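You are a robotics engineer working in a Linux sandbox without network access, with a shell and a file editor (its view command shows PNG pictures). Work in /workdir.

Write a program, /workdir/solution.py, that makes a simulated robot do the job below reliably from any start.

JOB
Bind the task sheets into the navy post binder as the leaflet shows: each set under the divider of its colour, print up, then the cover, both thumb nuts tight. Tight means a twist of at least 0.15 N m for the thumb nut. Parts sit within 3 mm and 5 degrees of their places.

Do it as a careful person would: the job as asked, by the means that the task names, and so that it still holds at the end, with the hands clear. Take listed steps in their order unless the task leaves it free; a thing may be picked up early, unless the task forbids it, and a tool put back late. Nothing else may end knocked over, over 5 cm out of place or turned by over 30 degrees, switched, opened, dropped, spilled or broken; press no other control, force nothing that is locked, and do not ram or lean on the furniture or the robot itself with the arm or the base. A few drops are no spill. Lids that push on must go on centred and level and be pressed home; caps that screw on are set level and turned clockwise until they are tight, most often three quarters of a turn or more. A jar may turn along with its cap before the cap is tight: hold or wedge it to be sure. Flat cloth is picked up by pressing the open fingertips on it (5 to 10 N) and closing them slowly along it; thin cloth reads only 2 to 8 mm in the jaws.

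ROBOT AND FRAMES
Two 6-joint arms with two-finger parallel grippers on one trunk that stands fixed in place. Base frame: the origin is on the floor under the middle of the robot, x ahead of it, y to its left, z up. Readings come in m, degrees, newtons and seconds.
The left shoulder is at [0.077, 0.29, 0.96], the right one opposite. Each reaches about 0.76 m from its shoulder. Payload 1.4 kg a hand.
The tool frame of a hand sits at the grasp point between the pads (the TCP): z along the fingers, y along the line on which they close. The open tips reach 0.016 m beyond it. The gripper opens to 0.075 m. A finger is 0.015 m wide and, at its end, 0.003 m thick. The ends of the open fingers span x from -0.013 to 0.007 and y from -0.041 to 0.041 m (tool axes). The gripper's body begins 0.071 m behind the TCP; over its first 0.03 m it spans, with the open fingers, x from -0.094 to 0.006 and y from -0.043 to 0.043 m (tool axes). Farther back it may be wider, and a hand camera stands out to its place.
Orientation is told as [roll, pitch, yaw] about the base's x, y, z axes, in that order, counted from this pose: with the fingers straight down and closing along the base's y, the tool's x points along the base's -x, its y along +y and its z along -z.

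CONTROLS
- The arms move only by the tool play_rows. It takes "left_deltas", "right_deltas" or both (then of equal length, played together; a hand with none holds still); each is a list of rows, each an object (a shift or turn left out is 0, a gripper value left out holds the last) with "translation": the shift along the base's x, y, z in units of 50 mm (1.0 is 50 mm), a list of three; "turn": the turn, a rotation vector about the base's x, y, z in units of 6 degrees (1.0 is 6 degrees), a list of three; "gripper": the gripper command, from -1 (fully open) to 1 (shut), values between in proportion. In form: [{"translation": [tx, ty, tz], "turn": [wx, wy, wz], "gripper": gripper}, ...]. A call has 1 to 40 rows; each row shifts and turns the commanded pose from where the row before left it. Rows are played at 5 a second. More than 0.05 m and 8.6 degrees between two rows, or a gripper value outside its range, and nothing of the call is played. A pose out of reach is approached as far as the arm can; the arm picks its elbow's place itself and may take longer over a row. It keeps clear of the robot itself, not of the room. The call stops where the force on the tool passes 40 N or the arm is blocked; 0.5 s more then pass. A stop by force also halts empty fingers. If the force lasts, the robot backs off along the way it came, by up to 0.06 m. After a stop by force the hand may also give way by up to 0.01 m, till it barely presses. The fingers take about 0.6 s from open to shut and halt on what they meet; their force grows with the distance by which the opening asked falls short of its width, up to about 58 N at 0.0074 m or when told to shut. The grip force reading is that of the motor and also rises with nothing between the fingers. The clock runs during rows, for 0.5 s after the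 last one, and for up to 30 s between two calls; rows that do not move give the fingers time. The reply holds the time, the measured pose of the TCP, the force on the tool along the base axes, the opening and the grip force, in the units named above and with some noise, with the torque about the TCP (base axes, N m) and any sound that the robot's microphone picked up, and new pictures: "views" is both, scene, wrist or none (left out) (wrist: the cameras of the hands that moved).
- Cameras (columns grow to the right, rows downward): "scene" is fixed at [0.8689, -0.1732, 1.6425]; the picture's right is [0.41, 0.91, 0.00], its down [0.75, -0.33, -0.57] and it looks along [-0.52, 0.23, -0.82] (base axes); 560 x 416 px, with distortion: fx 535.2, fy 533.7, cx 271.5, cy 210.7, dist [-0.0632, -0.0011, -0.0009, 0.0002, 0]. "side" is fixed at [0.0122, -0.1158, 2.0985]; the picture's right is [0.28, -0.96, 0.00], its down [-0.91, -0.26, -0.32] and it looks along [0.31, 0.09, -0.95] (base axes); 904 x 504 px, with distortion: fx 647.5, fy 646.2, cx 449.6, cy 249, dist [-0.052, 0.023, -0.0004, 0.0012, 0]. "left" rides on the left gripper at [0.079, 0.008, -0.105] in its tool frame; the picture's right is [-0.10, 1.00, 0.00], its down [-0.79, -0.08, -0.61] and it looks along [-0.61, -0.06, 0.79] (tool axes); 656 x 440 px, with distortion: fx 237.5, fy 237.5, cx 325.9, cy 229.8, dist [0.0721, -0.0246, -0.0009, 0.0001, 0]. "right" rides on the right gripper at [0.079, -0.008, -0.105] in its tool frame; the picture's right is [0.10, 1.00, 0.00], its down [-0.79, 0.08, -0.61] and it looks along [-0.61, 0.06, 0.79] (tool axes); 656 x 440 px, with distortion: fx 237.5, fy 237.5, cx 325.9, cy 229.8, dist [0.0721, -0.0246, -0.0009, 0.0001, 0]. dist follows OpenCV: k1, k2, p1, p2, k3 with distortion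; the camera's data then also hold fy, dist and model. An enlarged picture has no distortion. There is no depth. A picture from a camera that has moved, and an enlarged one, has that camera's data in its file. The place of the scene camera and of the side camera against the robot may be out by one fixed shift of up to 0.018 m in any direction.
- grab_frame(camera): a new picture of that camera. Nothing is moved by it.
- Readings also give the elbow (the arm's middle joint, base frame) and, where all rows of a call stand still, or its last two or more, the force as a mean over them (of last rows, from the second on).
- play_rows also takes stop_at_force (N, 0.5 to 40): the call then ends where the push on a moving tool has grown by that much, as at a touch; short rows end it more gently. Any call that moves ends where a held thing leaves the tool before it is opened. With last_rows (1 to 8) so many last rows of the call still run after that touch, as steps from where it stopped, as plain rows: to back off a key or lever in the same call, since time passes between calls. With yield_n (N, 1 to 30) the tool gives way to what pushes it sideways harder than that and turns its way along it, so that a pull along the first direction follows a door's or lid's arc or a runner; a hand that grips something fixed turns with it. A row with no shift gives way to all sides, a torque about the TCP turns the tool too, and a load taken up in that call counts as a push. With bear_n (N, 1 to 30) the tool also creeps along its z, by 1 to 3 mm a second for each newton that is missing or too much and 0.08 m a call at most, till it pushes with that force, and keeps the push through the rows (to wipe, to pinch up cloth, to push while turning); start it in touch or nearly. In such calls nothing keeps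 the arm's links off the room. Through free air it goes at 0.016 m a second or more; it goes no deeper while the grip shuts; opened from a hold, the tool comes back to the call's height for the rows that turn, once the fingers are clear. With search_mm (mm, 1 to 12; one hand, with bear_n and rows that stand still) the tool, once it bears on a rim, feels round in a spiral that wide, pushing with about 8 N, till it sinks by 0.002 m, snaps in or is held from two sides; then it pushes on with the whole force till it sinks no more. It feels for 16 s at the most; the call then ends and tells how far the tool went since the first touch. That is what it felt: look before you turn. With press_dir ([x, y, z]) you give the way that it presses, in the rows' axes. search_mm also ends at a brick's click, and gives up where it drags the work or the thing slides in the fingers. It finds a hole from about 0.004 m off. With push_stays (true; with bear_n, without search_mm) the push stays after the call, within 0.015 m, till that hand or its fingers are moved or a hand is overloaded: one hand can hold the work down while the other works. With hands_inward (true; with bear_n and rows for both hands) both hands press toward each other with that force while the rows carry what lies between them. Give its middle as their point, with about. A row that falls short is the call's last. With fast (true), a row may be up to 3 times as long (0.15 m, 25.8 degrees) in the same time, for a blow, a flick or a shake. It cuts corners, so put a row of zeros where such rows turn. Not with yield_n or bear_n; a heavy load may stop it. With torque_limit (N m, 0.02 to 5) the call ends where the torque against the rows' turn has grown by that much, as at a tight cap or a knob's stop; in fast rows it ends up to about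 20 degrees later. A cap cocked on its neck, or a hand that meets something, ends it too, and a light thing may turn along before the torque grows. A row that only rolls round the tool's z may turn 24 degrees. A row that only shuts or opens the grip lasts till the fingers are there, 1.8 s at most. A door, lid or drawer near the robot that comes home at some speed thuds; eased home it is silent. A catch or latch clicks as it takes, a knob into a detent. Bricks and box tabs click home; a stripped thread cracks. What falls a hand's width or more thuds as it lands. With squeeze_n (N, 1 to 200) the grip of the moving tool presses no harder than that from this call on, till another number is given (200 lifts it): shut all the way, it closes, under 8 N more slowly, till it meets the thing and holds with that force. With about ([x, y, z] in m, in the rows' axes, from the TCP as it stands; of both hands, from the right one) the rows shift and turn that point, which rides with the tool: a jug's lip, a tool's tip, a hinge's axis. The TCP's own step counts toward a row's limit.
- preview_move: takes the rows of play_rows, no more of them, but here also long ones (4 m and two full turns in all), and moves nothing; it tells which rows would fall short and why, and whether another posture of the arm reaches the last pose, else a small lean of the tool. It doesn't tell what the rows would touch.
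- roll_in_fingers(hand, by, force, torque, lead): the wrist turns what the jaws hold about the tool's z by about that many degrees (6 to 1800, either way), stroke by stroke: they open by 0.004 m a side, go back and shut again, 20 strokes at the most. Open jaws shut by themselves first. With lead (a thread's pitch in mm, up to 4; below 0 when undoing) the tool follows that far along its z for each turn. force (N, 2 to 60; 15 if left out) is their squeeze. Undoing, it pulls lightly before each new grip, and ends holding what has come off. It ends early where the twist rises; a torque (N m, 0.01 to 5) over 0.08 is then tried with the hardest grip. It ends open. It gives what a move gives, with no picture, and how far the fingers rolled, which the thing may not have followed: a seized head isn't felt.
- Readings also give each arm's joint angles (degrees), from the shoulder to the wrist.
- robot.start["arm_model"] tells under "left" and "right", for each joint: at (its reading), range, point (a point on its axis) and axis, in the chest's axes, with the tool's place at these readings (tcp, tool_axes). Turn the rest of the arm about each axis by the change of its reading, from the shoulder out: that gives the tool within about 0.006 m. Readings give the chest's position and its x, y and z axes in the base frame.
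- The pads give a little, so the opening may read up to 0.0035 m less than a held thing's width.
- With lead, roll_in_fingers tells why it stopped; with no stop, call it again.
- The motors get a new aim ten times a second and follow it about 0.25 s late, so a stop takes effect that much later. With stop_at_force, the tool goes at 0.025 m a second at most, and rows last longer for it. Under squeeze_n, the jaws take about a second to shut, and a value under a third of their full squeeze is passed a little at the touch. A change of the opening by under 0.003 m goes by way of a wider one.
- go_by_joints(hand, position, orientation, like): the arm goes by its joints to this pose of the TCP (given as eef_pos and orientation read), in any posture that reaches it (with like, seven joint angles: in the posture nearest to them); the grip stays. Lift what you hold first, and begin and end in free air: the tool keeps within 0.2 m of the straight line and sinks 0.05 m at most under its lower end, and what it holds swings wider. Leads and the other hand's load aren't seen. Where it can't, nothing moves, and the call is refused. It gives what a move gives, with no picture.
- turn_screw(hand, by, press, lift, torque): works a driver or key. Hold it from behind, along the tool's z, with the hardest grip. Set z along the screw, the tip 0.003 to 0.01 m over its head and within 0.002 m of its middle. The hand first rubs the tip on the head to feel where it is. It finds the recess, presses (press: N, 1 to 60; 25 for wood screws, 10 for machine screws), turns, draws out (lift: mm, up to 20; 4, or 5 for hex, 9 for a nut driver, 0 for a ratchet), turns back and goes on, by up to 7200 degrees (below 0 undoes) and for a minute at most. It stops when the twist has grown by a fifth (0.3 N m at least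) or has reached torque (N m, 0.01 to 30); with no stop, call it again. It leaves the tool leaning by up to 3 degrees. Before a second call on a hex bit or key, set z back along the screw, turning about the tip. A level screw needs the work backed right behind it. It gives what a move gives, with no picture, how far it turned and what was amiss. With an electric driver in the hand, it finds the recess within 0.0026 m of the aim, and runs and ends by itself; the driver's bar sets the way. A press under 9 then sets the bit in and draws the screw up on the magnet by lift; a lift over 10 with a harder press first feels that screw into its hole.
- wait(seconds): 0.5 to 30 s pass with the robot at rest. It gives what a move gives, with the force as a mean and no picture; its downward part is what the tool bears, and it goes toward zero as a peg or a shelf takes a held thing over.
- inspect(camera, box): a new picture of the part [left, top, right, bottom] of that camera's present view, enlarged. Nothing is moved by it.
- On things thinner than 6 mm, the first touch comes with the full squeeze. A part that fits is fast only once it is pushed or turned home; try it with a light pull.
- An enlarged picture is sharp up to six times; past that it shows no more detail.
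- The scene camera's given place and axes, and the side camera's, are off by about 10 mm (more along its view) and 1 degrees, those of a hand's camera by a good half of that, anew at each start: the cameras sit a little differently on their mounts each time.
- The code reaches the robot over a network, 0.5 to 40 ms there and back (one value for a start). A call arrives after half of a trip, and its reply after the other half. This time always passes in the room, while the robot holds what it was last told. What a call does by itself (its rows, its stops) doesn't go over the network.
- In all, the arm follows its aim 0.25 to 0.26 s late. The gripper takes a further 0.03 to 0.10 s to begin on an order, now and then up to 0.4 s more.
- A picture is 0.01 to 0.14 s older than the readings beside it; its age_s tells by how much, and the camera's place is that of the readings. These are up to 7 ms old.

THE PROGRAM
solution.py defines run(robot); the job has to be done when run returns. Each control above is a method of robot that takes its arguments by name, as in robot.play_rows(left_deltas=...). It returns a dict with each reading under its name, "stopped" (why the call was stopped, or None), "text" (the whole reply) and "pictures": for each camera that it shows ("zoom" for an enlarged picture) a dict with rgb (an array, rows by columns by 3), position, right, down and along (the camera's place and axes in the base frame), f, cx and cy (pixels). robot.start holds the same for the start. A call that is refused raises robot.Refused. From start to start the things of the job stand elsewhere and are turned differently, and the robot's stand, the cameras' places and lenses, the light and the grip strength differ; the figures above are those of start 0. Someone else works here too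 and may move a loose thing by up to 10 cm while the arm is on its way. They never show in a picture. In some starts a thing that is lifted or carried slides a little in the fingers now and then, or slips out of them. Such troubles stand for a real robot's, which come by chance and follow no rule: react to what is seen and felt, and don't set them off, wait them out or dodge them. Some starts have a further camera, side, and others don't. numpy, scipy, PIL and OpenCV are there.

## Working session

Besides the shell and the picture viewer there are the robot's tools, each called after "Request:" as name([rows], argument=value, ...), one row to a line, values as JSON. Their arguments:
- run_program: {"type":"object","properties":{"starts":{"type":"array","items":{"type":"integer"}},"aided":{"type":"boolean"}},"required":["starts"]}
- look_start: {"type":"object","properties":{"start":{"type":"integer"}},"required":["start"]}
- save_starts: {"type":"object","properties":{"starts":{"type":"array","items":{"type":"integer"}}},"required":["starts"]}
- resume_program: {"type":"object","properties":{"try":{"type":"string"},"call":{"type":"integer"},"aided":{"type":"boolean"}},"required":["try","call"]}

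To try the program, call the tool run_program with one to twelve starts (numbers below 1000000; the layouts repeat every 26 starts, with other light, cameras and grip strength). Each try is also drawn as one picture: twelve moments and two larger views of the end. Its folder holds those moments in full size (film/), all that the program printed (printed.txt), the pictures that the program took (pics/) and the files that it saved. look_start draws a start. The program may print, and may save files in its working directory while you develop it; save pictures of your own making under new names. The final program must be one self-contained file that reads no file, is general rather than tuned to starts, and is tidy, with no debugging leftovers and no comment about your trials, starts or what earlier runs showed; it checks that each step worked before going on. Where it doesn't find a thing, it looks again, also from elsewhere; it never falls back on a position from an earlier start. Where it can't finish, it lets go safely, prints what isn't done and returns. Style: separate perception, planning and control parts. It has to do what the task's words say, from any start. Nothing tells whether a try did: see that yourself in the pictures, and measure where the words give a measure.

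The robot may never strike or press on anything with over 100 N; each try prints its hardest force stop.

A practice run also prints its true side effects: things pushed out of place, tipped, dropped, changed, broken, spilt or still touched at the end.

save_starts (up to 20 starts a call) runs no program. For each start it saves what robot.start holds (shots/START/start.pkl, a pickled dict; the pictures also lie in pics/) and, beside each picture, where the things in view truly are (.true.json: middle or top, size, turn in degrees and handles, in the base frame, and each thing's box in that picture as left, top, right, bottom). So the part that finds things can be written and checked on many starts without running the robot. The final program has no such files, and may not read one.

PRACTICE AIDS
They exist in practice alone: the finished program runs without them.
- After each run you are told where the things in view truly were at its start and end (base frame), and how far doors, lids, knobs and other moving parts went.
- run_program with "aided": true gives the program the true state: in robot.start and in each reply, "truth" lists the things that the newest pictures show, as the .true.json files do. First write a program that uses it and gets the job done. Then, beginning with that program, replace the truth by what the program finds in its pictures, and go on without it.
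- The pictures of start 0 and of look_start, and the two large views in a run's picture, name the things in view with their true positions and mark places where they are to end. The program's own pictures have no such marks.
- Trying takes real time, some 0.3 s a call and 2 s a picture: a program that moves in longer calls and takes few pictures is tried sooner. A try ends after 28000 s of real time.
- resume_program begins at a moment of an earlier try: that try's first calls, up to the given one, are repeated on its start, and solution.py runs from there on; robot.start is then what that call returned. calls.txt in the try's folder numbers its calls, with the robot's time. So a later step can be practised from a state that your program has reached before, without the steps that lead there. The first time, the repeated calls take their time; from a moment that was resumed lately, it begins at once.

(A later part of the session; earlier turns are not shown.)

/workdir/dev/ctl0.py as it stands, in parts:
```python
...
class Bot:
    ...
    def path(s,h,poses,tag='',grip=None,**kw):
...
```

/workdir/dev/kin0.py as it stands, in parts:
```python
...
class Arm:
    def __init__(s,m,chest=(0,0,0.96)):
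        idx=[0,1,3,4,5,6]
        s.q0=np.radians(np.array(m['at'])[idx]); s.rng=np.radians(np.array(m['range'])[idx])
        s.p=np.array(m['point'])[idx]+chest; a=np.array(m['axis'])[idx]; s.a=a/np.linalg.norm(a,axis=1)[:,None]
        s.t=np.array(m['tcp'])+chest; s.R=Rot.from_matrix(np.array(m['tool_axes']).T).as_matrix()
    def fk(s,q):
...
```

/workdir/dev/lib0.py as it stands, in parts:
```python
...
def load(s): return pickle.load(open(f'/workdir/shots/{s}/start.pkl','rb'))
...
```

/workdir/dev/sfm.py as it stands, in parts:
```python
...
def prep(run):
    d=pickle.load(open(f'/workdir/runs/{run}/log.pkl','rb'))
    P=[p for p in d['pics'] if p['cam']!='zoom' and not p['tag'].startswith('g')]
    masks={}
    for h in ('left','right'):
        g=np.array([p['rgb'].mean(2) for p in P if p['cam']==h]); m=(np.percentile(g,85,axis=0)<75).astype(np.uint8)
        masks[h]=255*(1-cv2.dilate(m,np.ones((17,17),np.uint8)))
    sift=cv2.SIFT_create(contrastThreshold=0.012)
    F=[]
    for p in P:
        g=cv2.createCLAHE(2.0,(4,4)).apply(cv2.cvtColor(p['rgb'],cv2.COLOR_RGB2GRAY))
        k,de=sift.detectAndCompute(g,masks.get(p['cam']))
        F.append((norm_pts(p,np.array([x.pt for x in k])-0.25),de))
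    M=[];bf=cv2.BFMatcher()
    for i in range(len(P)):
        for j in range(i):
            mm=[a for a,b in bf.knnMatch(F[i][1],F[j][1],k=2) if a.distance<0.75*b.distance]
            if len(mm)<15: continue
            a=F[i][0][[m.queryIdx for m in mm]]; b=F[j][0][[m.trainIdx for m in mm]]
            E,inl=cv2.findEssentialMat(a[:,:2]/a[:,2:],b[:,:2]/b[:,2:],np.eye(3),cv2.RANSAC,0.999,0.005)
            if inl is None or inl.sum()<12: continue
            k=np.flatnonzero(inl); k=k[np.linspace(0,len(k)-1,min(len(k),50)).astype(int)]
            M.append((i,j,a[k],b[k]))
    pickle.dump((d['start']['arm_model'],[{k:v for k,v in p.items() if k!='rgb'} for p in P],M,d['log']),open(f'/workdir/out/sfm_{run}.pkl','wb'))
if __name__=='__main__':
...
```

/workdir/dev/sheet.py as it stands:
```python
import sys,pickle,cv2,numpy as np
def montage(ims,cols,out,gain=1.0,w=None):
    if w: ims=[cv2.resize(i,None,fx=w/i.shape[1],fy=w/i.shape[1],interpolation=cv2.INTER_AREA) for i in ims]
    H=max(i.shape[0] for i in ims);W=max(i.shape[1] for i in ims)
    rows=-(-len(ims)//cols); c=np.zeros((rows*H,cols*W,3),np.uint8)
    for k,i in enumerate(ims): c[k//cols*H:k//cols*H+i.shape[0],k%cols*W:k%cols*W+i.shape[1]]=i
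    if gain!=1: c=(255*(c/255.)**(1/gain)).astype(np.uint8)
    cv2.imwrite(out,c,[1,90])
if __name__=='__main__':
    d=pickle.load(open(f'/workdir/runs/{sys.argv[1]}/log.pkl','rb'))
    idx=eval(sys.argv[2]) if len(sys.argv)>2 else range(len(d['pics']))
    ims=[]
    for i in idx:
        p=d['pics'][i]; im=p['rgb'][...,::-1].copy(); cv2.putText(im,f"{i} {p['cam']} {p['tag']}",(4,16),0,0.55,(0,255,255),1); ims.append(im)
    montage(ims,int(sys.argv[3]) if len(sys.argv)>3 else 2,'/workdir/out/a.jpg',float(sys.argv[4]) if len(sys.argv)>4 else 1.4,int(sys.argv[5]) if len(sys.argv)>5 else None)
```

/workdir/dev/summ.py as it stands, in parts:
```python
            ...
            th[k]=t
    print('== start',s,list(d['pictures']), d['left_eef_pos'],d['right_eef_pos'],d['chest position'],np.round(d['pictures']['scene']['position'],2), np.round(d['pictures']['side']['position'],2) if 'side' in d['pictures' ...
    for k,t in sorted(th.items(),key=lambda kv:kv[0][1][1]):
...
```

View /workdir/out/a.jpg

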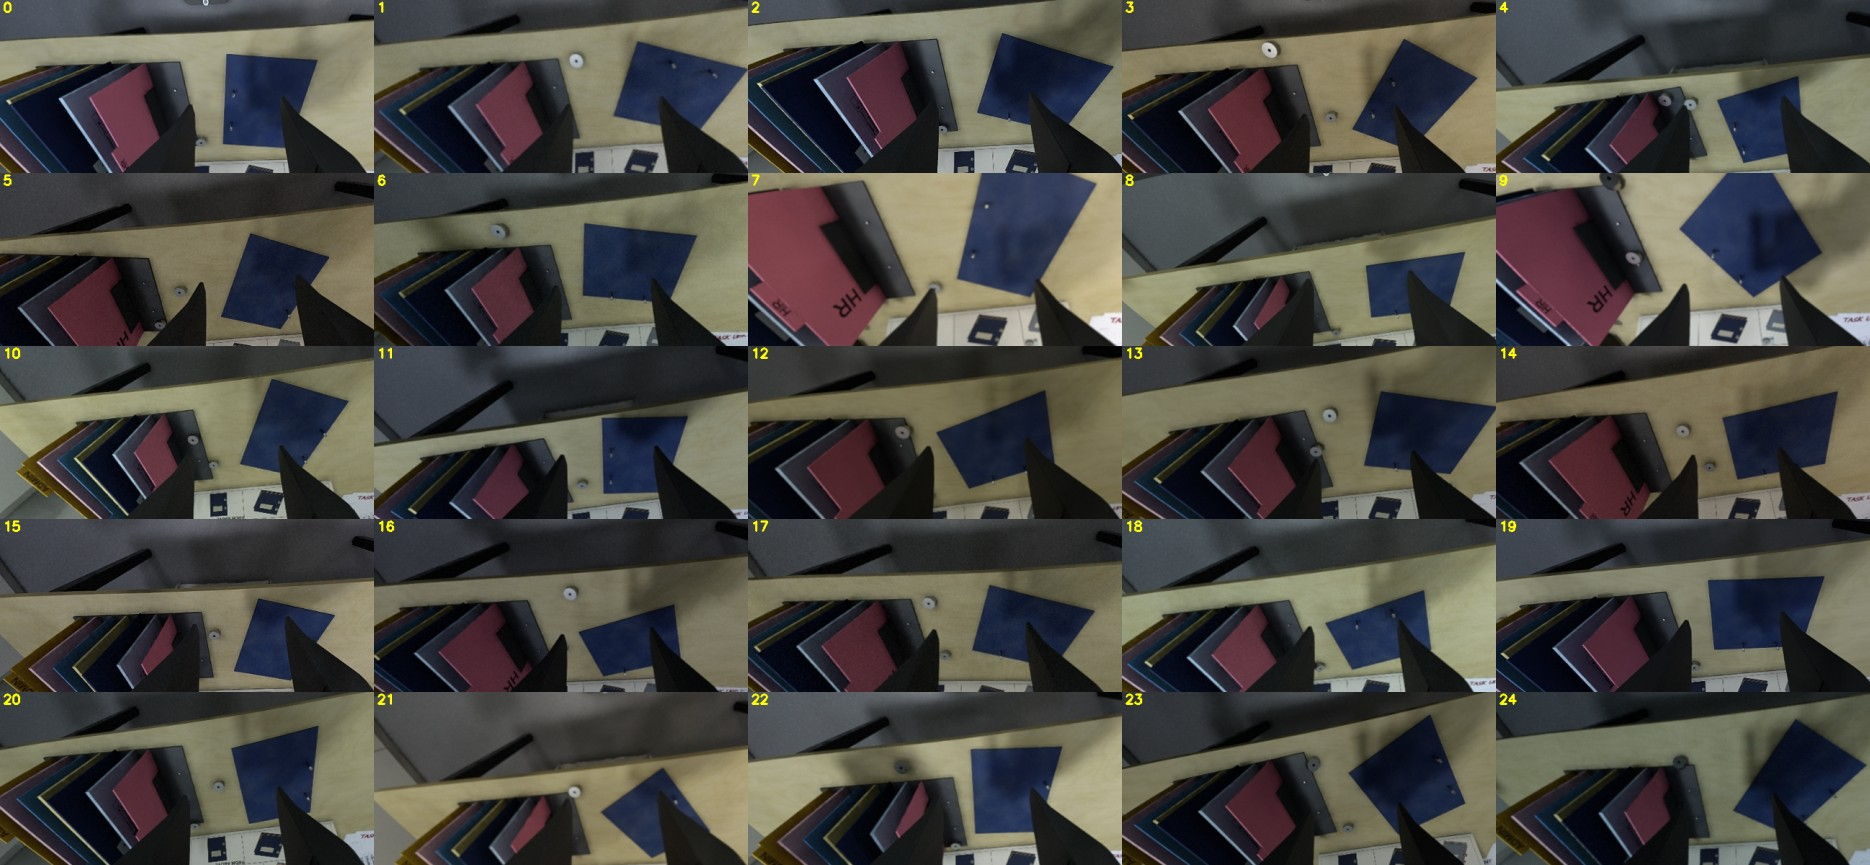

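```bash
mkdir -p /workdir/dev/src; cd /workdir/dev/src; cat > 00_head.py <<'E'
"""Binds the task sheets into the navy post binder.

The left hand turns the binder by one of its posts so that it faces the right arm, then holds
its camera over the posts. The right hand takes each sheet from the sorter, brings its holes
over the posts under that camera and lowers it. The left hand screws on the thumb nuts.

Parts: the work, geometry, kinematics, estimation, perception, planning, control, the job.
Lengths are in metres, angles in radians, poses are 4 x 4 matrices.
"""
import itertools
from dataclasses import dataclass

import cv2
import numpy as np
from scipy.ndimage import gaussian_filter1d
from scipy.spatial.transform import Rotation

MM = 1e-3
DEG = np.pi / 180
HANDS = ("left", "right")


class Trouble(Exception):
    """A step did not work."""


# =============================================================================================
# The work
#
# A sheet's frame lies midway between its holes, in its middle plane: x to the fore edge, y to
# the top of the page, z out of the print. The binder's frame has the same axes and lies on the
# desk between the posts. The sorter's frame lies on the desk under its middle, x along the slots.
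# =============================================================================================

DESK_Z = 0.75
PLATE = (np.array([-0.015, -0.110, 0.0]), np.array([0.155, 0.110, 0.003]))
POSTS = np.array([[0.0, -0.04, 0.0], [0.0, 0.04, 0.0]])
POST_RADIUS, POST_TOP = 0.0025, 0.034
HOLE_RADIUS = 0.00325
NUT_RADIUS, NUT_HEIGHT = 0.0125, 0.014
SORTER_BASE = (np.array([-0.105, -0.135, 0.0]), np.array([0.105, 0.135, 0.006]))
SORTER_WALLS = (np.array([-0.062, -0.122, 0.0]), np.array([0.062, 0.078, 0.052]))


@dataclass(frozen=True)
class Sheet:
    name: str
    colour: str
    slot: float             # across the sorter
    thickness: float
    spine: float = -0.012   # x of the two long edges
    fore: float = 0.136
    half_length: float = 0.105
    tab: tuple = ()         # y from, y to

    @property
    def body(self):
        half = self.thickness / 2
        return (np.array([self.spine, -self.half_length, -half]),
                np.array([self.fore, self.half_length, half]))

    @property
    def boxes(self):
        if not self.tab:
            return [self.body]
        half = self.thickness / 2
        return [self.body, (np.array([self.fore, self.tab[0], -half]),
                            np.array([self.fore + 0.014, self.tab[1], half]))]

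    @property
    def in_sorter(self):
        """Its pose in the sorter: spine down, print to the left."""
        axes = np.array([[0.0, 1.0, 0.0], [0.0, 0.0, 1.0], [1.0, 0.0, 0.0]])
        return frame(axes, [0.0, self.slot, SORTER_BASE[1][2] - self.spine])


# In the order of the leaflet, from the bottom up.
SHEETS = (
    Sheet("yellow task sheet set", "pale yellow", -0.0230, 0.004),
    Sheet("yellow divider", "yellow", -0.1150, 0.002, tab=(-0.10, -0.04)),
    Sheet("pink task sheet set", "pale pink", -0.0850, 0.004),
    Sheet("pink divider", "pink", 0.0710, 0.002, tab=(-0.03, 0.03)),
    Sheet("blue task sheet set", "pale blue", 0.0390, 0.004),
    Sheet("blue divider", "blue", -0.0530, 0.002, tab=(0.04, 0.10)),
    Sheet("navy binder cover", "navy", 0.0080, 0.003, spine=-0.015, fore=0.155, half_length=0.110),
)


def stack_top(count):
    """Height over the desk of the binder with so many sheets in it."""
    return PLATE[1][2] + sum(sheet.thickness for sheet in SHEETS[:count])


def bound_pose(index):
    """Pose of a bound sheet in the binder's frame."""
    return shift(0, 0, stack_top(index) + SHEETS[index].thickness / 2)


# =============================================================================================
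# Geometry
# =============================================================================================

def frame(axes=None, origin=(0.0, 0.0, 0.0)):
    pose = np.eye(4)
    if axes is not None:
        pose[:3, :3] = axes
    pose[:3, 3] = origin
    return pose


def shift(x, y, z):
    return frame(None, (x, y, z))


def turn(x, y, z):
    """The turn given by a rotation vector."""
    return frame(cv2.Rodrigues(np.array([x, y, z], float))[0])


def on_desk(x, y, yaw):
    return shift(x, y, DESK_Z) @ turn(0, 0, yaw)


def inverse(pose):
    return frame(pose[:3, :3].T, -pose[:3, :3].T @ pose[:3, 3])


def to_pose(step):
    """A shift and a rotation vector, six numbers, as a pose."""
    return shift(*step[:3]) @ turn(*step[3:])


def to_step(pose):
    return np.r_[pose[:3, 3], Rotation.from_matrix(pose[:3, :3]).as_rotvec()]


def move(pose, points):
    return np.asarray(points) @ pose[:3, :3].T + pose[:3, 3]


def yaw_of(pose):
    return np.arctan2(pose[1, 0], pose[0, 0])


def wrap(angle):
    return (angle + np.pi) % (2 * np.pi) - np.pi


def unit(vectors):
    return vectors / np.maximum(np.linalg.norm(vectors, axis=-1, keepdims=True), 1e-12)


def corners(box):
    return np.array(list(itertools.product(*zip(*box))))


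def grid(*axes):
    return np.stack(np.meshgrid(*axes, indexing="ij"), -1).reshape(-1, len(axes))


def spread(shift_sigma, turn_sigma):
    """Six standard deviations of a pose, each triple given whole or as one number."""
    return np.r_[np.broadcast_to(shift_sigma, 3), np.broadcast_to(turn_sigma, 3)]


E
cat > 10_kin.py <<'E'
# =============================================================================================
# Kinematics
# =============================================================================================

FINGERS_DOWN = frame(np.diag([-1.0, 1.0, -1.0]))
MOVING_JOINTS = [0, 1, 3, 4, 5, 6]
FULL_OPENING = 0.075
TIP_Z = 0.016           # the fingertips, along the tool's z
ROLL_AXIS_X = -0.044    # the last joint's axis, along the tool's x
WRIST_Z = -0.185        # where the last two axes meet, along the tool's z
LINK_MASSES = np.array([1.4, 1.0, 0.45, 0.4, 0.7])
JOINT_GIVE = np.array([0.0, 0.055, 0.055, 0.6, 0.9, 0.0]) * DEG   # per N m


def read_pose(reply, hand):
    axes = Rotation.from_euler("xyz", reply[f"{hand}_orientation"], degrees=True).as_matrix()
    return frame(axes, reply[f"{hand}_eef_pos"]) @ FINGERS_DOWN


def read_joints(reply, hand):
    return np.array(reply[f"{hand}_joint angles"])[MOVING_JOINTS] * DEG


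class Arm:
    """The chain of one arm, as robot.start describes it."""

    def __init__(self, start, hand):
        model = start["arm_model"][hand]
        chest = frame(Rotation.from_matrix(np.array(start["chest axes"]).T).as_matrix(), start["chest position"])
        self.zero = np.array(model["at"])[MOVING_JOINTS] * DEG
        self.limits = np.array(model["range"])[MOVING_JOINTS] * DEG
        self.points = move(chest, np.array(model["point"])[MOVING_JOINTS])
        self.axes = unit(np.array(model["axis"])[MOVING_JOINTS]) @ chest[:3, :3].T
        self.tool = chest @ frame(Rotation.from_matrix(np.array(model["tool_axes"]).T).as_matrix(), model["tcp"])
        self.cross = np.array([np.cross(np.eye(3), axis) for axis in self.axes])

    def chain(self, joints):
        """Tool poses, joint points and joint axes for one set of joint angles or many."""
        angle = (np.asarray(joints) - self.zero)[..., None, None]
        steps = np.zeros(angle.shape[:-2] + (4, 4))
        turns = np.eye(3) + np.sin(angle) * self.cross + (1 - np.cos(angle)) * (self.cross @ self.cross)
        steps[..., :3, :3] = turns
        steps[..., :3, 3] = self.points - (turns @ self.points[..., None])[..., 0]
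        steps[..., 3, 3] = 1
        for i in range(1, 6):
            steps[..., i, :, :] = steps[..., i - 1, :, :] @ steps[..., i, :, :]
        points = (steps[..., :3, :3] @ self.points[..., None])[..., 0] + steps[..., :3, 3]
        axes = (steps[..., :3, :3] @ self.axes[..., None])[..., 0]
        return steps[..., 5, :, :] @ self.tool, points, axes

    def forward(self, joints):
        return self.chain(joints)[0]

    def sag(self, joints):
        """How far the arm's weight bends the joints beyond what the motors read."""
        tool, points, axes = self.chain(joints)
        centres = np.array([(points[1] + points[2]) / 2, (points[2] + points[3]) / 2, points[4], points[5],
                            move(tool, [ROLL_AXIS_X, 0, -0.11])])
        lever = centres[None] - points[:, None]
        torque = 9.81 * LINK_MASSES * (lever[..., 0] * axes[:, 1:2] - lever[..., 1] * axes[:, 0:1])
        return JOINT_GIVE * np.triu(torque, -1).sum(1)

    def slack(self, joints):
        """The least distance of a joint from its limits."""
        return np.minimum(joints - self.limits[:, 0], self.limits[:, 1] - joints).min(-1)

    def solve(self, pose, near=None):
        """Joint angles for a tool pose, elbow up, or None if it is too far. Limits are not checked."""
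        joints = self._first_guess(pose) if near is None else np.array(near, float)
        for _ in range(25):
            tool, points, axes = self.chain(joints)
            twist = cv2.Rodrigues(pose[:3, :3] @ tool[:3, :3].T)[0].ravel()
            error = np.r_[pose[:3, 3] - tool[:3, 3], 0.2 * twist]
            if np.linalg.norm(error) < 2e-5:
                return joints
            jacobian = np.vstack([np.cross(axes, tool[:3, 3] - points).T, 0.2 * axes.T])
            step = np.linalg.solve(jacobian.T @ jacobian + 1e-5 * np.eye(6), jacobian.T @ error)
            joints = joints + step * min(1.0, 0.4 / np.abs(step).max())
        return None

    def _first_guess(self, pose):
        """Face the wrist point, then set the three wrist joints one after the other."""
        def angle(a, b, axis):
            return np.arctan2(np.cross(a, b) @ axis, a @ b - (a @ axis) * (b @ axis))

        wrist = [ROLL_AXIS_X, 0, WRIST_Z]
        joints = np.r_[self.zero[0], np.array([50, 90, 0, 90, 0]) * DEG]
        joints[0] += angle(move(self.tool, wrist) - self.points[0], move(pose, wrist) - self.points[0], self.axes[0])
        for joint, column in ((3, 2), (4, 2), (5, 0)):
            tool, _, axes = self.chain(joints)
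            joints[joint] += angle(tool[:3, column], pose[:3, column], axes[joint])
        return joints


def hand_balls(opening):
    """Balls (x, y, z, radius) that cover the gripper, in the tool's frame; the camera is apart."""
    balls = [(ROLL_AXIS_X, 0, z, 0.031) for z in (-0.115, -0.14, -0.165, -0.19)]
    balls += [(x, y, -0.086, 0.015) for x in (-0.082, -0.057, -0.032, -0.007) for y in (-0.031, 0, 0.031)]
    for side in (-1, 1):
        for z, thickness, width in ((0.013, 0.004, 0.010), (0.005, 0.006, 0.016), (-0.005, 0.010, 0.022),
                                    (-0.017, 0.015, 0.028), (-0.032, 0.021, 0.038), (-0.048, 0.028, 0.055),
                                    (-0.062, 0.032, 0.085)):
            radius = thickness / 2
            for x in np.linspace(0.005 - radius, min(0.005 - radius, 0.005 - width + radius), 3):
                balls.append((x, side * (opening / 2 + radius), z, radius))
    return np.array(balls)


CAMERA_BALLS = np.array([(0.086, 0, -0.114, 0.022), (0.05, 0, -0.125, 0.012), (0.015, 0, -0.135, 0.012)])


def arm_balls(arm, joints, opening, load=None, camera=True):
    """Centres and radii of balls that cover an arm, and a load given in its tool's frame."""
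    tool, points, axes = arm.chain(joints)
    local = np.vstack([hand_balls(opening)] + [CAMERA_BALLS] * camera + ([] if load is None else [load]))
    centres = local[:, :3] @ np.swapaxes(tool[..., :3, :3], -1, -2) + tool[..., None, :3, 3]
    shoulder, elbow, wrist, motor = (points[..., i, :] for i in (1, 2, 3, 4))
    along = unit(wrist - elbow)
    bend = elbow + 0.06 * np.cross(along, axes[..., 2, :])
    links = [(shoulder + (elbow - shoulder) * s, 0.04) for s in (0.25, 0.45, 0.65, 0.85)]
    links += [(elbow, 0.05), (bend, 0.045), (wrist, 0.042), ((wrist + motor) / 2, 0.035)]
    links += [(bend + (wrist - bend) * s, 0.034) for s in (0.2, 0.36, 0.52, 0.68, 0.84)]
    joint = tool[..., :3, :3] @ np.array([ROLL_AXIS_X, 0, WRIST_Z]) + tool[..., :3, 3]
    links += [(joint + unit(motor - joint) * 0.055, 0.042)]
    return (np.concatenate([np.stack([c for c, _ in links], -2), centres], -2),
            np.r_[[r for _, r in links], local[:, 3]])


E
cat > 20_est.py <<'E'
# =============================================================================================
# Estimation
# =============================================================================================

ON_DESK = spread((0.0, 0.0, 0.2 * MM), (0.1 * DEG, 0.1 * DEG, 0.0))
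JOINT_OFFSET = np.array([1.3, 1.0, 1.2, 2.2, 2.2, 2.2]) * DEG
JOINT_PLAY = np.array([0.2, 0.2, 0.25, 0.4, 0.4, 0.4]) * DEG


def lying(shift_sigma, yaw_sigma):
    """Standard deviations of the pose of a thing that lies on the desk."""
    return ON_DESK + spread((shift_sigma, shift_sigma, 0), (0, 0, yaw_sigma))


class Belief:
    """Where the hands, their cameras and the things truly are: one Kalman filter.

    Each arm has fixed joint offsets and a play that changes as it moves. Cameras and things are
    frames that hang on a hand, on another thing or on the base, each with six unknowns.
    """

    def __init__(self, start):
        self.arms = {hand: Arm(start, hand) for hand in HANDS}
        self.joints, self.sag, self.opening, self.blocks, self.frames = {}, {}, {}, {}, {}
        self.state, self.covariance = np.zeros(0), np.zeros((0, 0))
        for hand in HANDS:
            self._reset(f"{hand} offset", JOINT_OFFSET)
            self._reset(f"{hand} play", JOINT_PLAY)
            seen = start["pictures"][hand]
            axes = Rotation.from_matrix(np.c_[seen["right"], seen["down"], seen["along"]]).as_matrix()
            mount = inverse(read_pose(start, hand)) @ frame(axes, seen["position"])
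            self.place(f"{hand} camera", mount, spread(4.5 * MM, 0.6 * DEG), hand)
        self.take_readings(start)

    def _reset(self, name, sigmas):
        if name not in self.blocks:
            self.blocks[name] = slice(len(self.state), len(self.state) + 6)
            self.state, self.covariance = np.pad(self.state, (0, 6)), np.pad(self.covariance, (0, 6))
        block = self.blocks[name]
        self.state[block] = self.covariance[block, :] = self.covariance[:, block] = 0
        self.loosen(name, sigmas)

    def loosen(self, name, sigmas):
        block = self.blocks[name]
        self.covariance[block, block] += np.diag(np.square(sigmas))

    def place(self, name, pose, sigmas, parent=None):
        """Start a frame afresh, at a pose relative to its parent."""
        self._reset(name, sigmas)
        self.frames[name] = parent, pose

    def take_readings(self, reply):
        for hand, arm in self.arms.items():
            self.opening[hand] = reply[f"{hand}_opening"]
            joints = arm.solve(read_pose(reply, hand), read_joints(reply, hand))
            joints = read_joints(reply, hand) if joints is None else joints
            travel = np.abs(joints - self.joints.get(hand, joints + np.pi)).max()
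            if travel < 0.15 * DEG and hand in self.joints and np.array_equal(read_joints(reply, hand), self.sag[hand][1]):
                continue
            self.joints[hand], self.sag[hand] = joints, (arm.sag(joints), read_joints(reply, hand))
            kept = np.exp(-0.03 - travel / (25 * DEG))
            block = self.blocks[f"{hand} play"]
            self.state[block] *= kept
            self.covariance[block, :] *= kept
            self.covariance[:, block] *= kept
            self.loosen(f"{hand} play", JOINT_PLAY * np.sqrt(1 - kept ** 2))

    def true_joints(self, hand, state=None):
        state = self.state if state is None else state
        return (self.joints[hand] + self.sag[hand][0]
                + state[self.blocks[f"{hand} offset"]] + state[self.blocks[f"{hand} play"]])

    def motor_joints(self, hand, true_joints):
        """What the motors have to read for the joints to truly stand so."""
        error = self.state[self.blocks[f"{hand} offset"]] + self.state[self.blocks[f"{hand} play"]]
        return true_joints - error - self.arms[hand].sag(true_joints - error)

    def pose(self, name, within=None, state=None):
        """The pose of a hand's tool, a camera or a thing, in the base frame or within another."""
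        state = self.state if state is None else state
        if name in self.arms:
            pose = self.arms[name].forward(self.true_joints(name, state))
        else:
            parent, pose = self.frames[name]
            pose = pose @ to_pose(state[self.blocks[name]])
            if parent:
                pose = self.pose(parent, None, state) @ pose
        return inverse(self.pose(within, None, state)) @ pose if within else pose

    def _lineage(self, name):
        if name in self.arms:
            return {f"{name} offset", f"{name} play"}
        return {name} | self._lineage(self.frames[name][0]) if name else set()

    def _jacobian(self, name, within, state):
        back = inverse(self.pose(name, within, state))
        jacobian = np.zeros((6, len(state)))
        for block in self._lineage(name) ^ self._lineage(within):
            for i in range(self.blocks[block].start, self.blocks[block].stop):
                nudged = state.copy()
                nudged[i] += 1e-5
                change = back @ self.pose(name, within, nudged)
                jacobian[:, i] = np.r_[change[:3, 3], change[2, 1], change[0, 2], change[1, 0]] / 1e-5
        return jacobian

    def doubt(self, name, within=None):
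        """Covariance of pose(name, within), in the axes of the named frame."""
        jacobian = self._jacobian(name, within, self.state)
        return jacobian @ self.covariance @ jacobian.T

    def observe(self, name, within, pose, information):
        """Take in a measured relative pose, with its information matrix."""
        floor = np.diag(spread(0.1 * MM, 0.04 * DEG) ** 2)
        information = information @ np.linalg.inv(np.eye(6) + floor @ information)
        values, vectors = np.linalg.eigh((information + information.T) / 2)
        root = np.sqrt(np.maximum(values, 0))[:, None] * vectors.T
        state = self.state
        for _ in range(3):
            jacobian = root @ self._jacobian(name, within, state)
            miss = root @ to_step(inverse(self.pose(name, within, state)) @ pose) + jacobian @ (state - self.state)
            gain = self.covariance @ jacobian.T @ np.linalg.inv(jacobian @ self.covariance @ jacobian.T + np.eye(6))
            state = self.state + gain @ miss
        self.state = state
        self.covariance -= gain @ jacobian @ self.covariance
        self.covariance = (self.covariance + self.covariance.T) / 2

    def balls(self, hand, camera=True):
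        return arm_balls(self.arms[hand], self.true_joints(hand), self.opening[hand], camera=camera)


E
cat > 30_vision.py <<'E'
# =============================================================================================
# Perception
# =============================================================================================

# Tints as (log red/green, log blue/green) against the desk's wood, with their tolerance.
TINTS = {
    "wood": (0.0, 0.0, 0.11),
    "grey": (-0.08, 0.33, 0.13),
    "navy": (-0.38, 0.80, 0.25),
    "blue": (-0.60, 0.60, 0.25),
    "pale blue": (-0.20, 0.48, 0.17),
    "pink": (0.62, 0.52, 0.25),
    "pale pink": (0.20, 0.42, 0.17),
    "yellow": (0.12, -0.75, 0.35),
    "pale yellow": (-0.03, -0.10, 0.17),
}


class Picture:
    """A hand camera's picture. Points are given in the camera's frame."""

    def __init__(self, data, wood=(0.0, 0.0)):
        self.focal = np.array([data["f"], data.get("fy", data["f"])])
        self.centre = np.array([data["cx"], data["cy"]])
        self.distortion = np.array(data.get("dist", np.zeros(5)), float)
        self.size = np.array(data["rgb"].shape[1::-1])
        self.rgb = data["rgb"].astype(np.float32)
        self.wood = np.array(wood, np.float32)

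    def project(self, points):
        flat = points[..., :2] / np.maximum(points[..., 2:], 1e-3)
        if self.distortion.any():
            k1, k2, p1, p2, _ = self.distortion
            x, y = flat[..., 0], flat[..., 1]
            r2 = np.minimum(x * x + y * y, 3.2)
            scale = 1 + k1 * r2 + k2 * r2 * r2
            flat = np.stack([x * scale + 2 * p1 * x * y + p2 * (r2 + 2 * x * x),
                             y * scale + p1 * (r2 + 2 * y * y) + 2 * p2 * x * y], -1)
        return flat * self.focal + self.centre

    def contains(self, pixels, border=3):
        return ((pixels >= border) & (pixels <= self.size - 1 - border)).all(-1)

    def colours(self, pixels):
        flat = pixels.reshape(-1, 2).astype(np.float32)
        padded = np.pad(flat, ((0, -len(flat) % 1024), (0, 0))).reshape(-1, 1024, 2)
        values = cv2.remap(self.rgb, padded, None, cv2.INTER_LINEAR, borderMode=cv2.BORDER_REPLICATE)
        return values.reshape(-1, 3)[:len(flat)].reshape(pixels.shape[:-1] + (3,))

    def tint(self, colours):
        logs = np.log(colours + 6)
        return logs[..., ::2] - logs[..., 1:2] - self.wood

    def likeness(self, colours, tint):
        """From 0 to 1: how well colours match a tint (two numbers and a tolerance)."""
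        tint = np.asarray(tint, np.float32)
        return np.exp(-0.5 * np.square(self.tint(colours) - tint[..., :2]).sum(-1) / tint[..., 2] ** 2)


class Edges:
    """Points on a thing's visible edges, with what is needed to find them in a picture."""

    def __init__(self):
        self.runs = []

    def add(self, points, tangents, outward, colour=None, weight=1.0):
        """One edge. With a colour, that colour is expected inside of it and not outside."""
        count = len(points)
        tint = TINTS[colour] if colour else (0, 0, 1e3)
        self.runs.append([points] + [np.broadcast_to(v, (count, 3)) for v in (tangents, outward, tint)]
                         + [np.full(count, weight), np.full(count, len(self.runs))])
        return self

    def add_line(self, start, end, outward, colour=None, weight=1.0, spacing=2.5 * MM):
        count = int(np.linalg.norm(end - start) / spacing)
        if count >= 2:
            self.add(start + np.outer((np.arange(count) + 0.5) / count, end - start), unit(end - start),
                     outward, colour, weight)

    def add_box(self, box, eye, colour, pose=np.eye(4), creases=0.5):
        low, high = box
        local_eye = move(inverse(pose), eye)
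        for axis in range(3):
            a, b = (axis + 1) % 3, (axis + 2) % 3
            for side_a, side_b in itertools.product((0, 1), repeat=2):
                start = low.copy()
                start[a], start[b] = box[side_a][a], box[side_b][b]
                end = start.copy()
                end[axis] = high[axis]
                normals = np.eye(3)[[a, b]] * np.array([[2 * side_a - 1], [2 * side_b - 1]])
                facing = normals @ (local_eye - start) > 0
                outward = pose[:3, :3] @ normals.sum(0)
                if facing.sum() == 1:
                    self.add_line(move(pose, start), move(pose, end), outward, colour)
                elif facing.all() and creases:
                    self.add_line(move(pose, start), move(pose, end), outward, None, creases)
        return self

    def add_circle(self, centre, radius, colour=None, hole=False, weight=1.0, count=32, keep=None):
        angles = np.arange(count) * 2 * np.pi / count
        radial = np.c_[np.cos(angles), np.sin(angles), np.zeros(count)]
        radial = radial if keep is None else radial[keep(radial)]
        return self.add(centre + radius * radial, np.cross([0, 0, 1], radial), -radial if hole else radial,
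                        colour, weight)

    def arrays(self):
        return [np.concatenate(column) for column in zip(*self.runs)]


@dataclass
class Screen:
    """What may hide things from a camera, in the camera's frame."""
    boxes: list      # (pose, (low, high))
    centres: np.ndarray
    radii: np.ndarray

    def hides(self, points, own_boxes=()):
        hidden = np.zeros(len(points), bool)
        for pose, (low, high) in list(self.boxes) + list(own_boxes):
            back = inverse(pose)
            eye = back[:3, 3]
            way = move(back, points) - eye
            way = np.where(np.abs(way) < 1e-9, 1e-9, way)
            first, last = (low - eye) / way, (high - eye) / way
            enter, leave = np.minimum(first, last).max(1), np.maximum(first, last).min(1)
            hidden |= (enter < leave) & (enter < 1) & (leave > 0)
        if len(self.radii):
            ranges = np.linalg.norm(points, axis=1)
            along = np.clip((points / ranges[:, None]) @ self.centres.T, 0, ranges[:, None])
            hidden |= (np.square(self.centres).sum(1) - along ** 2 < self.radii ** 2).any(1)
        return hidden


class Probe:
    """The colours across each visible edge point of a thing at a guessed pose, in one picture."""

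    def __init__(self, picture, shape, pose, screen, reach):
        edges, boxes = shape(inverse(pose)[:3, 3])
        points, tangents, outward, tints, weights, runs = edges.arrays()
        seen = move(pose, points)
        across = unit(np.cross(seen, tangents @ pose[:3, :3].T))
        across *= np.sign((across * (outward @ pose[:3, :3].T)).sum(1))[:, None]
        pixels = picture.project(seen)
        keep = (seen[:, 2] > 0.02) & picture.contains(pixels, 5)
        beside = seen + 0.4 * MM * across - 0.6 * MM * unit(seen)
        keep[keep] = ~screen.hides(beside[keep], [(pose @ at, box) for at, box in boxes])
        points, pixels, self.runs = points[keep], pixels[keep], runs[keep]
        self.points, self.pixels, self.weights = points, pixels, weights[keep]
        self.count = len(points)
        if not self.count:
            return
        along = unit(picture.project(move(pose, points + 1e-4 * tangents[keep])) - pixels)
        normals = along[:, ::-1] * [1, -1]
        normals *= np.sign((normals * (picture.project((seen + 1e-4 * across)[keep]) - pixels)).sum(1))[:, None]
        self.normals = normals
        self.jacobian = np.stack([((picture.project(move(pose @ to_pose(step), points)) - pixels) * normals).sum(1)
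                                  for step in 1e-5 * np.eye(6)], 1) / 1e-5
        self.reach = reach
        offsets = np.arange(-reach - 3, reach + 4)
        line = pixels[:, None] + offsets[:, None] * normals[:, None]
        colours = np.mean([picture.colours(line + s * along[:, None]) for s in (-1.2, 0, 1.2)], 0)
        slope = gaussian_filter1d(colours, 0.9, axis=1, order=1)
        self.slope = np.linalg.norm(slope, axis=2)[:, 3:-3]
        contrast = np.linalg.norm(slope / (gaussian_filter1d(colours, 2.0, axis=1) + 25), axis=2)[:, 3:-3]
        like = picture.likeness(gaussian_filter1d(colours, 0.7, axis=1), tints[keep][:, None])
        fitting = np.where(tints[keep][:, 2:] > 1, 0.6,
                           0.2 + 0.4 * like[:, 1:-5] + 0.4 * np.clip(2 * (like[:, 1:-5] - like[:, 5:-1]), -0.4, 1))
        peak = self.slope >= np.maximum(np.roll(self.slope, 1, 1), np.roll(self.slope, -1, 1))
        peak &= picture.contains(line[:, 3:-3], 1)
        peak[:, [0, -1]] = False
        self.peaks = peak * fitting * contrast ** 2 / (contrast ** 2 + 0.06 ** 2)

    def nearest(self, expected, window):
        """For each point the best edge near the expected offset: its offset and its strength."""
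        offsets = np.arange(-self.reach, self.reach + 1)
        best = (self.peaks * np.exp(-0.5 * ((offsets - expected[:, None]) / window) ** 2)).argmax(1)
        best, rows = np.clip(best, 1, 2 * self.reach - 1), np.arange(self.count)
        before, at, after = (self.slope[rows, best + i] for i in (-1, 0, 1))
        fraction = np.clip(0.5 * (after - before) / np.maximum(2 * at - before - after, 1e-6), -0.5, 0.5)
        return offsets[best] + fraction, self.peaks[rows, best]


@dataclass
class Fit:
    pose: np.ndarray
    information: np.ndarray
    share: float     # of the edge points in view that lie on an edge in the picture
    count: int


def search_edges(probes, covariance, rng):
    """The pose step that puts the most edge points on edges: an annealed random search."""
    root = np.linalg.cholesky(covariance + 1e-14 * np.eye(6))
    chosen = [rng.permutation(probe.count)[:500 // len(probes)] for probe in probes]
    slopes = np.vstack([probe.jacobian[rows] for probe, rows in zip(probes, chosen)]) @ root
    peaks = np.vstack([probe.peaks[rows] * probe.weights[rows, None] for probe, rows in zip(probes, chosen)])
    reach, rows = probes[0].reach, np.arange(len(peaks))
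    typical = np.sqrt(np.square(slopes).sum(1).mean())
    swarm, blur = rng.normal(size=(2500, 6)), max(1.0, typical / 2.5)
    for _ in range(9):
        offsets = np.arange(-reach, reach + 1)
        bell = np.exp(-0.5 * ((offsets[:, None] - offsets) / blur) ** 2)
        field = np.pad((peaks[:, :, None] * bell).max(1), ((0, 0), (1, 1)))
        at = np.clip(np.rint(swarm @ slopes.T).astype(int) + reach + 1, 0, 2 * reach + 2)
        score = field[rows, at].mean(1) - 0.0015 * np.square(swarm).sum(1)
        elite = swarm[np.argsort(-score)[:60]]
        pairs = rng.integers(0, len(elite), (3, 900))
        swarm = np.vstack([elite, elite[pairs[0] // 2] + 0.55 * (elite[pairs[1]] - elite[pairs[2]])])
        blur = max(0.9, blur * 0.75)
    return root @ elite[0]


def fit_shape(pictures, shape, guess, covariance, screen):
    """The pose of a shape in a camera's frame, from pictures taken at one place."""
    rng = np.random.default_rng(0)
    pose, prior = guess, np.linalg.inv(covariance + 1e-14 * np.eye(6))

    def probe_all(reach):
        return [p for p in (Probe(picture, shape, pose, screen, reach) for picture in pictures) if p.count >= 6]

    for scale in (1.0, 0.15):
        probes = probe_all(4)
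        if not probes:
            return Fit(guess, np.zeros((6, 6)), 0.0, 0)
        widest = max(np.sqrt(np.percentile(((p.jacobian @ covariance) * p.jacobian).sum(1), 85)) for p in probes)
        if scale * widest > 0.7:
            probes = probe_all(int(np.clip(2.5 * scale * widest + 3, 5, 60)))
            pose = pose @ to_pose(search_edges(probes, covariance * scale ** 2, rng))
    for window in (2.0, 1.2):
        probes = probe_all(6)
        if not probes:
            return Fit(guess, np.zeros((6, 6)), 0.0, 0)
        jacobian, step = np.vstack([p.jacobian for p in probes]), np.zeros(6)
        weights = np.concatenate([p.weights * np.minimum(1, 14 / np.bincount(p.runs)[p.runs]) for p in probes])
        for _ in range(5):
            found, strength = map(np.concatenate, zip(*(p.nearest(p.jacobian @ step, window) for p in probes)))
            miss = found - jacobian @ step
            trust = weights * np.minimum(1, strength / 0.3) / (1 + (miss / (0.5 * window)) ** 2) ** 2 / 0.45 ** 2
            information = jacobian.T @ (jacobian * trust[:, None])
            step = np.linalg.solve(information + prior,
                                   jacobian.T @ (trust * found) - prior @ to_step(inverse(guess) @ pose))
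        pose = pose @ to_pose(step)
    hit = (np.abs(found - jacobian @ step) < 1.2) & (strength > 0.06)
    return Fit(pose, information, np.average(hit, weights=np.concatenate([p.weights for p in probes])), len(hit))


def binder_shape(count):
    """The binder with so many sheets in it: the plate's outline and the tips of the posts."""
    def shape(eye):
        edges = Edges().add_box(PLATE, eye, "navy", creases=0)
        boxes = [(bound_pose(i), box) for i in range(count) for box in SHEETS[i].boxes]
        return edges, boxes
    return shape


def sheet_shape(sheet):
    def shape(eye):
        edges = Edges()
        for box in sheet.boxes:
            edges.add_box(box, eye, sheet.colour)
        for post in POSTS:
            edges.add_circle(post + [0, 0, np.sign(eye[2]) * sheet.thickness / 2], HOLE_RADIUS, hole=True)
        return edges, [(np.eye(4), box) for box in sheet.boxes]
    return shape


def sorter_shape(sheets):
    def shape(eye):
        edges = Edges().add_box(SORTER_BASE, eye, "grey", creases=0)
        boxes = [(sheet.in_sorter, box) for sheet in sheets for box in sheet.boxes]
        for sheet in sheets:
            for box in sheet.boxes:
                edges.add_box(box, eye, sheet.colour, sheet.in_sorter)
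        return edges, boxes + [(np.eye(4), SORTER_WALLS), (np.eye(4), SORTER_BASE)]
    return shape


E
cd ..; cat > build.py <<'E'
import glob,sys
src=''.join(open(f).read() for f in sorted(glob.glob('/workdir/dev/src/[0-9]*.py')))
open('/workdir/dev/sol.py','w').write(src.rstrip()+'\n')
tail=''.join(open(f'/workdir/dev/{a}').read() for a in sys.argv[1:] if a!='final')
if len(sys.argv)>1: open('/workdir/solution.py','w').write(src.rstrip()+'\n'+('\n\n'+tail if tail else ''))
E
python3 build.py
cat > dbg.py <<'E'
import sys; sys.path.insert(0,'/workdir/dev')
import numpy as np, cv2, pickle, json, glob
import sol
from sol import *
from sheet import montage
np.set_printoptions(linewidth=200,suppress=True,precision=2)
def fmt(T): s=to_step(T); return np.r_[s[:3]*1e3,s[3:]/DEG].round(2)
def overlay(pic,shape,pose,screen,scale=1,gain=1.4,im=None):
    if im is None:
        im=(255*(pic.rgb[...,::-1]/255.)**(1/gain)).astype(np.uint8); im=cv2.resize(im,None,fx=scale,fy=scale,interpolation=cv2.INTER_CUBIC)
    p=Probe(pic,shape,pose,screen,6)
    if p.count:
        f,s=p.nearest(np.zeros(p.count),1.2)
        for u,ff,ss in zip(p.pixels,f,s):
            c=(0,255,0) if abs(ff)<1.2 and ss>0.06 else (0,0,255)
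            cv2.circle(im,tuple(((u+0.5)*scale*16-8).astype(int)),10,c,-1,cv2.LINE_AA,4)
    return im
def true_binder(t):
    a=t['yaw']*DEG; c=(PLATE[0]+PLATE[1])/2
    return on_desk(t['centre'][0],t['centre'][1],a)@shift(-c[0],0,0)
def true_sorter(t): return on_desk(t['centre'][0],t['centre'][1],(t['yaw']+90)*DEG)
def truth_of(s):
    th={}
    for f in glob.glob(f'/workdir/shots/{s}/pics/*.true.json'):
        for t in json.load(open(f))['things']: th[(t['name'],tuple(t['centre']))]=t
    return list(th.values())
def named(L,n): return [t for t in L if t['name']==n]
def screen_of(B,hand,boxes=()):
    back=inverse(B.pose(hand+' camera')); C=[];R=[]
    for h in HANDS:
        c,r=B.balls(h,camera=h!=hand); C.append(move(back,c)); R.append(r+0.003)
    return Screen([(back@p,b) for p,b in boxes],np.vstack(C),np.concatenate(R))
E
cat > t.py <<'E'
from dbg import *
import time
s=int(sys.argv[1]); d=pickle.load(open(f'/workdir/runs/006_start{s}/log.pkl','rb')); tr=truth_of(s)
B=Belief(d['start']); tb=true_binder(named(tr,'navy post binder')[0]); ts=true_sorter(named(tr,'desk sorter')[0])
B.place('binder',tb,lying(0.0005,0.4*DEG)); B.place('sorter',ts,lying(0.0005,0.4*DEG))
ims=[]
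for i,p in enumerate(d['pics']):
    h=p['cam']
    if h not in HANDS or p['tag'][0]=='g': continue
    B.take_readings(p['r']); pic=Picture(p,(0.08,-0.33)); im=None
    for name,shape,bx in (('binder',binder_shape(0),[(B.pose('sorter')@sh.in_sorter,sh.body) for sh in SHEETS]),('sorter',sorter_shape(SHEETS),[])):
        sc=screen_of(B,h,bx); g=B.pose(name,h+' camera'); t0=time.time()
        f=fit_shape([pic],shape,g,B.doubt(name,h+' camera')*2,sc)
        tool0=B.pose(h)
        if f.share>0.55 and f.count>100: B.observe(name,h+' camera',f.pose,f.information)
        if f.count: print(i,h,name[:3],f.count,round(f.share,2),fmt(inverse(tool0)@B.pose(h)).round(1),'%.1fs'%(time.time()-t0))
        im=overlay(pic,shape,f.pose,sc,im=im)
    ims.append(im)
for k,b in B.blocks.items(): print(k,B.state[b]/DEG if 'off' in k or 'play' in k else np.r_[B.state[b][:3]*1e3,B.state[b][3:]/DEG])
montage([ims[i][:300] for i in (0,1,5,8,11,18,21,24,27)],3,'/workdir/out/a.jpg')
E
export OMP_NUM_THREADS=1 OPENBLAS_NUM_THREADS=1; python3 t.py 13
```

```text
1 right sor 1714 0.82 [ 5.7  0.2 -2.5 -0.4  1.   0.4] 0.7s
2 left bin 270 1.0 [-5.1 -5.  -3.  -0.2 -3.1  2.5] 0.2s
2 left sor 1870 0.91 [-0.3 -0.3  0.8 -0.3 -0.1 -0.2] 0.2s
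4 left bin 295 1.0 [ 4.5  5.1 -1.8  0.   0.3 -0.1] 0.1s
4 left sor 325 0.96 [ 1.3  0.8  0.2  0.1 -0.  -0.3] 0.1s
5 left bin 141 1.0 [-2.   2.   1.4 -0.3 -0.4  0.5] 0.1s
5 left sor 1249 0.84 [-0.1 -0.4  0.3 -0.1 -0.   0. ] 0.2s
6 left bin 295 1.0 [ 0.8 -0.3 -0.7  0.1  0.1  0.2] 0.1s
6 left sor 1453 0.84 [ 2.8  0.4 -3.7  0.4 -0.1  0.1] 0.2s
7 left bin 77 1.0 [0. 0. 0. 0. 0. 0.] 0.0s
7 left sor 2581 0.83 [-1.4 -2.2  3.7 -0.5 -0.1  0.1] 0.3s
8 left bin 310 1.0 [ 0.4 -1.2 -1.5  0.3 -0.   0.2] 0.1s
8 left sor 2355 0.89 [-0.5 -0.2  1.8 -0.2  0.1  0.1] 0.3s
9 left bin 117 1.0 [ 0.4 -1.4  0.1 -0.  -0.1  0.2] 0.1s
9 left sor 1986 0.82 [-0.8 -0.   2.6 -0.2  0.  -0.1] 0.2s
10 left bin 310 0.98 [ 0.3 -2.  -0.2  0.4  0.   0.3] 0.1s
10 left sor 2497 0.87 [-0.6 -0.6  2.1 -0.3 -0.  -0. ] 0.3s
11 left bin 310 0.98 [ 0.3 -1.  -0.6  0.2 -0.  -0. ] 0.1s
11 left sor 1283 0.77 [-0.2 -0.6 -0.2 -0.   0.   0. ] 0.2s
12 left bin 123 1.0 [-0.5  1.5 -1.2 -0.5 -0.1  0.2] 0.1s
12 left sor 2318 0.85 [ 0.1 -0.1 -0.4  0.   0.   0.1] 0.2s
13 left bin 310 1.0 [ 0.6 -0.1 -0.2  0.1  0.  -0.2] 0.1s
13 left sor 1896 0.81 [-0.2  0.9  0.2  0.1 -0.  -0. ] 0.2s
14 left bin 310 0.98 [ 1.8 -2.   0.4  0.2  0.2  0.3] 0.1s
14 left sor 2741 0.87 [ 0.2 -1.   1.3 -0.1 -0.   0. ] 0.3s
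15 left bin 111 0.98 [-0.4  0.6 -0.2 -0.1 -0.1 -0.1] 0.1s
15 left sor 2106 0.77 [ 0.2  0.6  0.2  0.  -0.   0. ] 0.2s
16 left bin 310 1.0 [ 0.3  0.4 -2.3 -0.  -0.2  0.3] 0.1s
16 left sor 158 0.95 [ 0.1  0.7 -0.1  0.2 -0.  -0. ] 0.1s
17 left bin 181 0.98 [ 0.4  1.2 -0.1 -0.2  0.2 -0.2] 0.1s
18 left sor 1457 0.83 [-2.7 -0.2  0.1 -0.2 -0.5  0.1] 0.3s
19 left bin 301 1.0 [ 0.9 -1.1 -0.2  0.3  0.2  0.1] 0.1s
19 left sor 1681 0.87 [ 0.4  1.7 -0.2  0.3 -0.2 -0.1] 0.2s
20 right bin 206 0.84 [-0.4 -4.6  0.8  0.5 -0.1 -0.2] 0.1s
20 right sor 1623 0.82 [-0.6  0.2  1.3 -0.1  0.1  0. ] 0.2s
21 right bin 297 0.99 [ 2.  -0.3 -0.8  0.2  0.1 -0.4] 0.1s
21 right sor 2484 0.83 [ 0.4 -1.6 -0.9 -0.4  0.1  0. ] 0.2s
22 right bin 310 1.0 [-0.2 -3.9 -0.5  0.6 -0.1 -0. ] 0.1s
22 right sor 656 0.88 [-2.2 -2.1 -1.2 -0.3 -0.2 -0.1] 0.2s
23 right bin 202 1.0 [-0.5  1.5  0.4 -0.1 -0.1 -0.3] 0.1s
23 right sor 2678 0.82 [ 1.6  2.6 -1.5  0.1 -0.3  0.1] 0.3s
24 right bin 168 0.93 [ 0.2 -0.  -0.3 -0.  -0.   0.2] 0.1s
24 right sor 2183 0.88 [-0.8 -0.4 -1.5  0.2 -0.1 -0.4] 0.2s
25 right sor 1976 0.84 [ 0.5  0.5 -0.2 -0.1 -0.3 -0.2] 0.4s
26 right sor 1878 0.8 [-0.6  0.2 -1.8 -0.1 -0.3  0.2] 0.3s
27 right bin 310 0.97 [-0.3 -0.8 -1.7  0.1 -0.1  0.2] 0.1s
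27 right sor 1327 0.76 [-0.5 -0.8  0.2 -0.1  0.1 -0. ] 0.2s
28 right sor 2034 0.86 [ 0.3 -0.2  0.8  0.2 -0.1 -0.1] 0.4s
29 right bin 274 1.0 [-0.7 -1.  -1.1  0.1 -0.3  0.5] 0.1s
29 right sor 2459 0.86 [-0.  -0.3 -0.4  0.   0.  -0. ] 0.2s
30 right bin 247 1.0 [-0.4 -2.3 -1.4  0.4 -0.1 -0.1] 0.1s
30 right sor 547 0.82 [ 0.2  1.3 -0.7  0.2 -0.  -0.1] 0.1s
31 right bin 134 0.96 [-0.6  1.1 -0.2 -0.3 -0.2 -0. ] 0.1s
31 right sor 1702 0.86 [-1.4  0.5 -0.6  0.1  0.1 -0.1] 0.2s
32 right bin 214 1.0 [ 0.6 -1.2 -0.9  0.2  0.  -0.1] 0.1s
32 right sor 2650 0.86 [-0.2 -0.2 -0.  -0.  -0.  -0.1] 0.2s
33 right bin 158 1.0 [ 1.  -0.7  0.1  0.2  0.2  0.1] 0.1s
33 right sor 2359 0.87 [-0.1 -0.8 -0.2 -0.  -0.  -0.1] 0.2s
34 right bin 111 1.0 [-1.4  0.1  0.1 -0.  -0.3  0. ] 0.1s
34 right sor 2683 0.83 [ 0.4  0.  -0.1 -0.  -0.1 -0.1] 0.2s
35 right bin 308 0.99 [ 0.2 -0.8 -0.   0.2  0.  -0.1] 0.1s
35 right sor 2557 0.84 [-0.3  0.6  0.3  0.  -0.  -0. ] 0.1s
36 right bin 231 1.0 [ 1.   0.7 -1.3 -0.2 -0.2 -0.6] 0.1s
36 right sor 120 0.54 [0. 0. 0. 0. 0. 0.] 0.1s
37 right bin 202 1.0 [ 0.   1.   0.3 -0.   0.2  0. ] 0.1s
37 right sor 58 0.52 [0. 0. 0. 0. 0. 0.] 0.0s
38 right bin 195 0.99 [ 1.  -0.1 -0.9 -0.1 -0.2 -0.2] 0.1s
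38 right sor 100 0.66 [0. 0. 0. 0. 0. 0.] 0.0s
39 right bin 198 0.98 [ 3.6  1.8 -0.6 -0.4  0.3 -0.3] 0.1s
left offset [ 1.13 -0.69 -0.8  -1.31  0.93 -1.51]
left play [-0.07 -0.    0.    0.02 -0.09 -0.06]
left camera [-6.61 -9.32 -1.39 -0.76  0.05  0.43]
right offset [-0.43  0.64 -1.68  2.17  0.65 -0.39]
right play [ 0.36  0.04 -0.26 -0.18  0.09 -0.52]
right camera [-0.95  0.1  -4.06  0.07  0.06 -0.01]
binder [-1.79 -0.58  0.13 -0.   -0.26  0.03]
sorter [-0.66 -1.13 -0.22 -0.11  0.23 -0.02]
```

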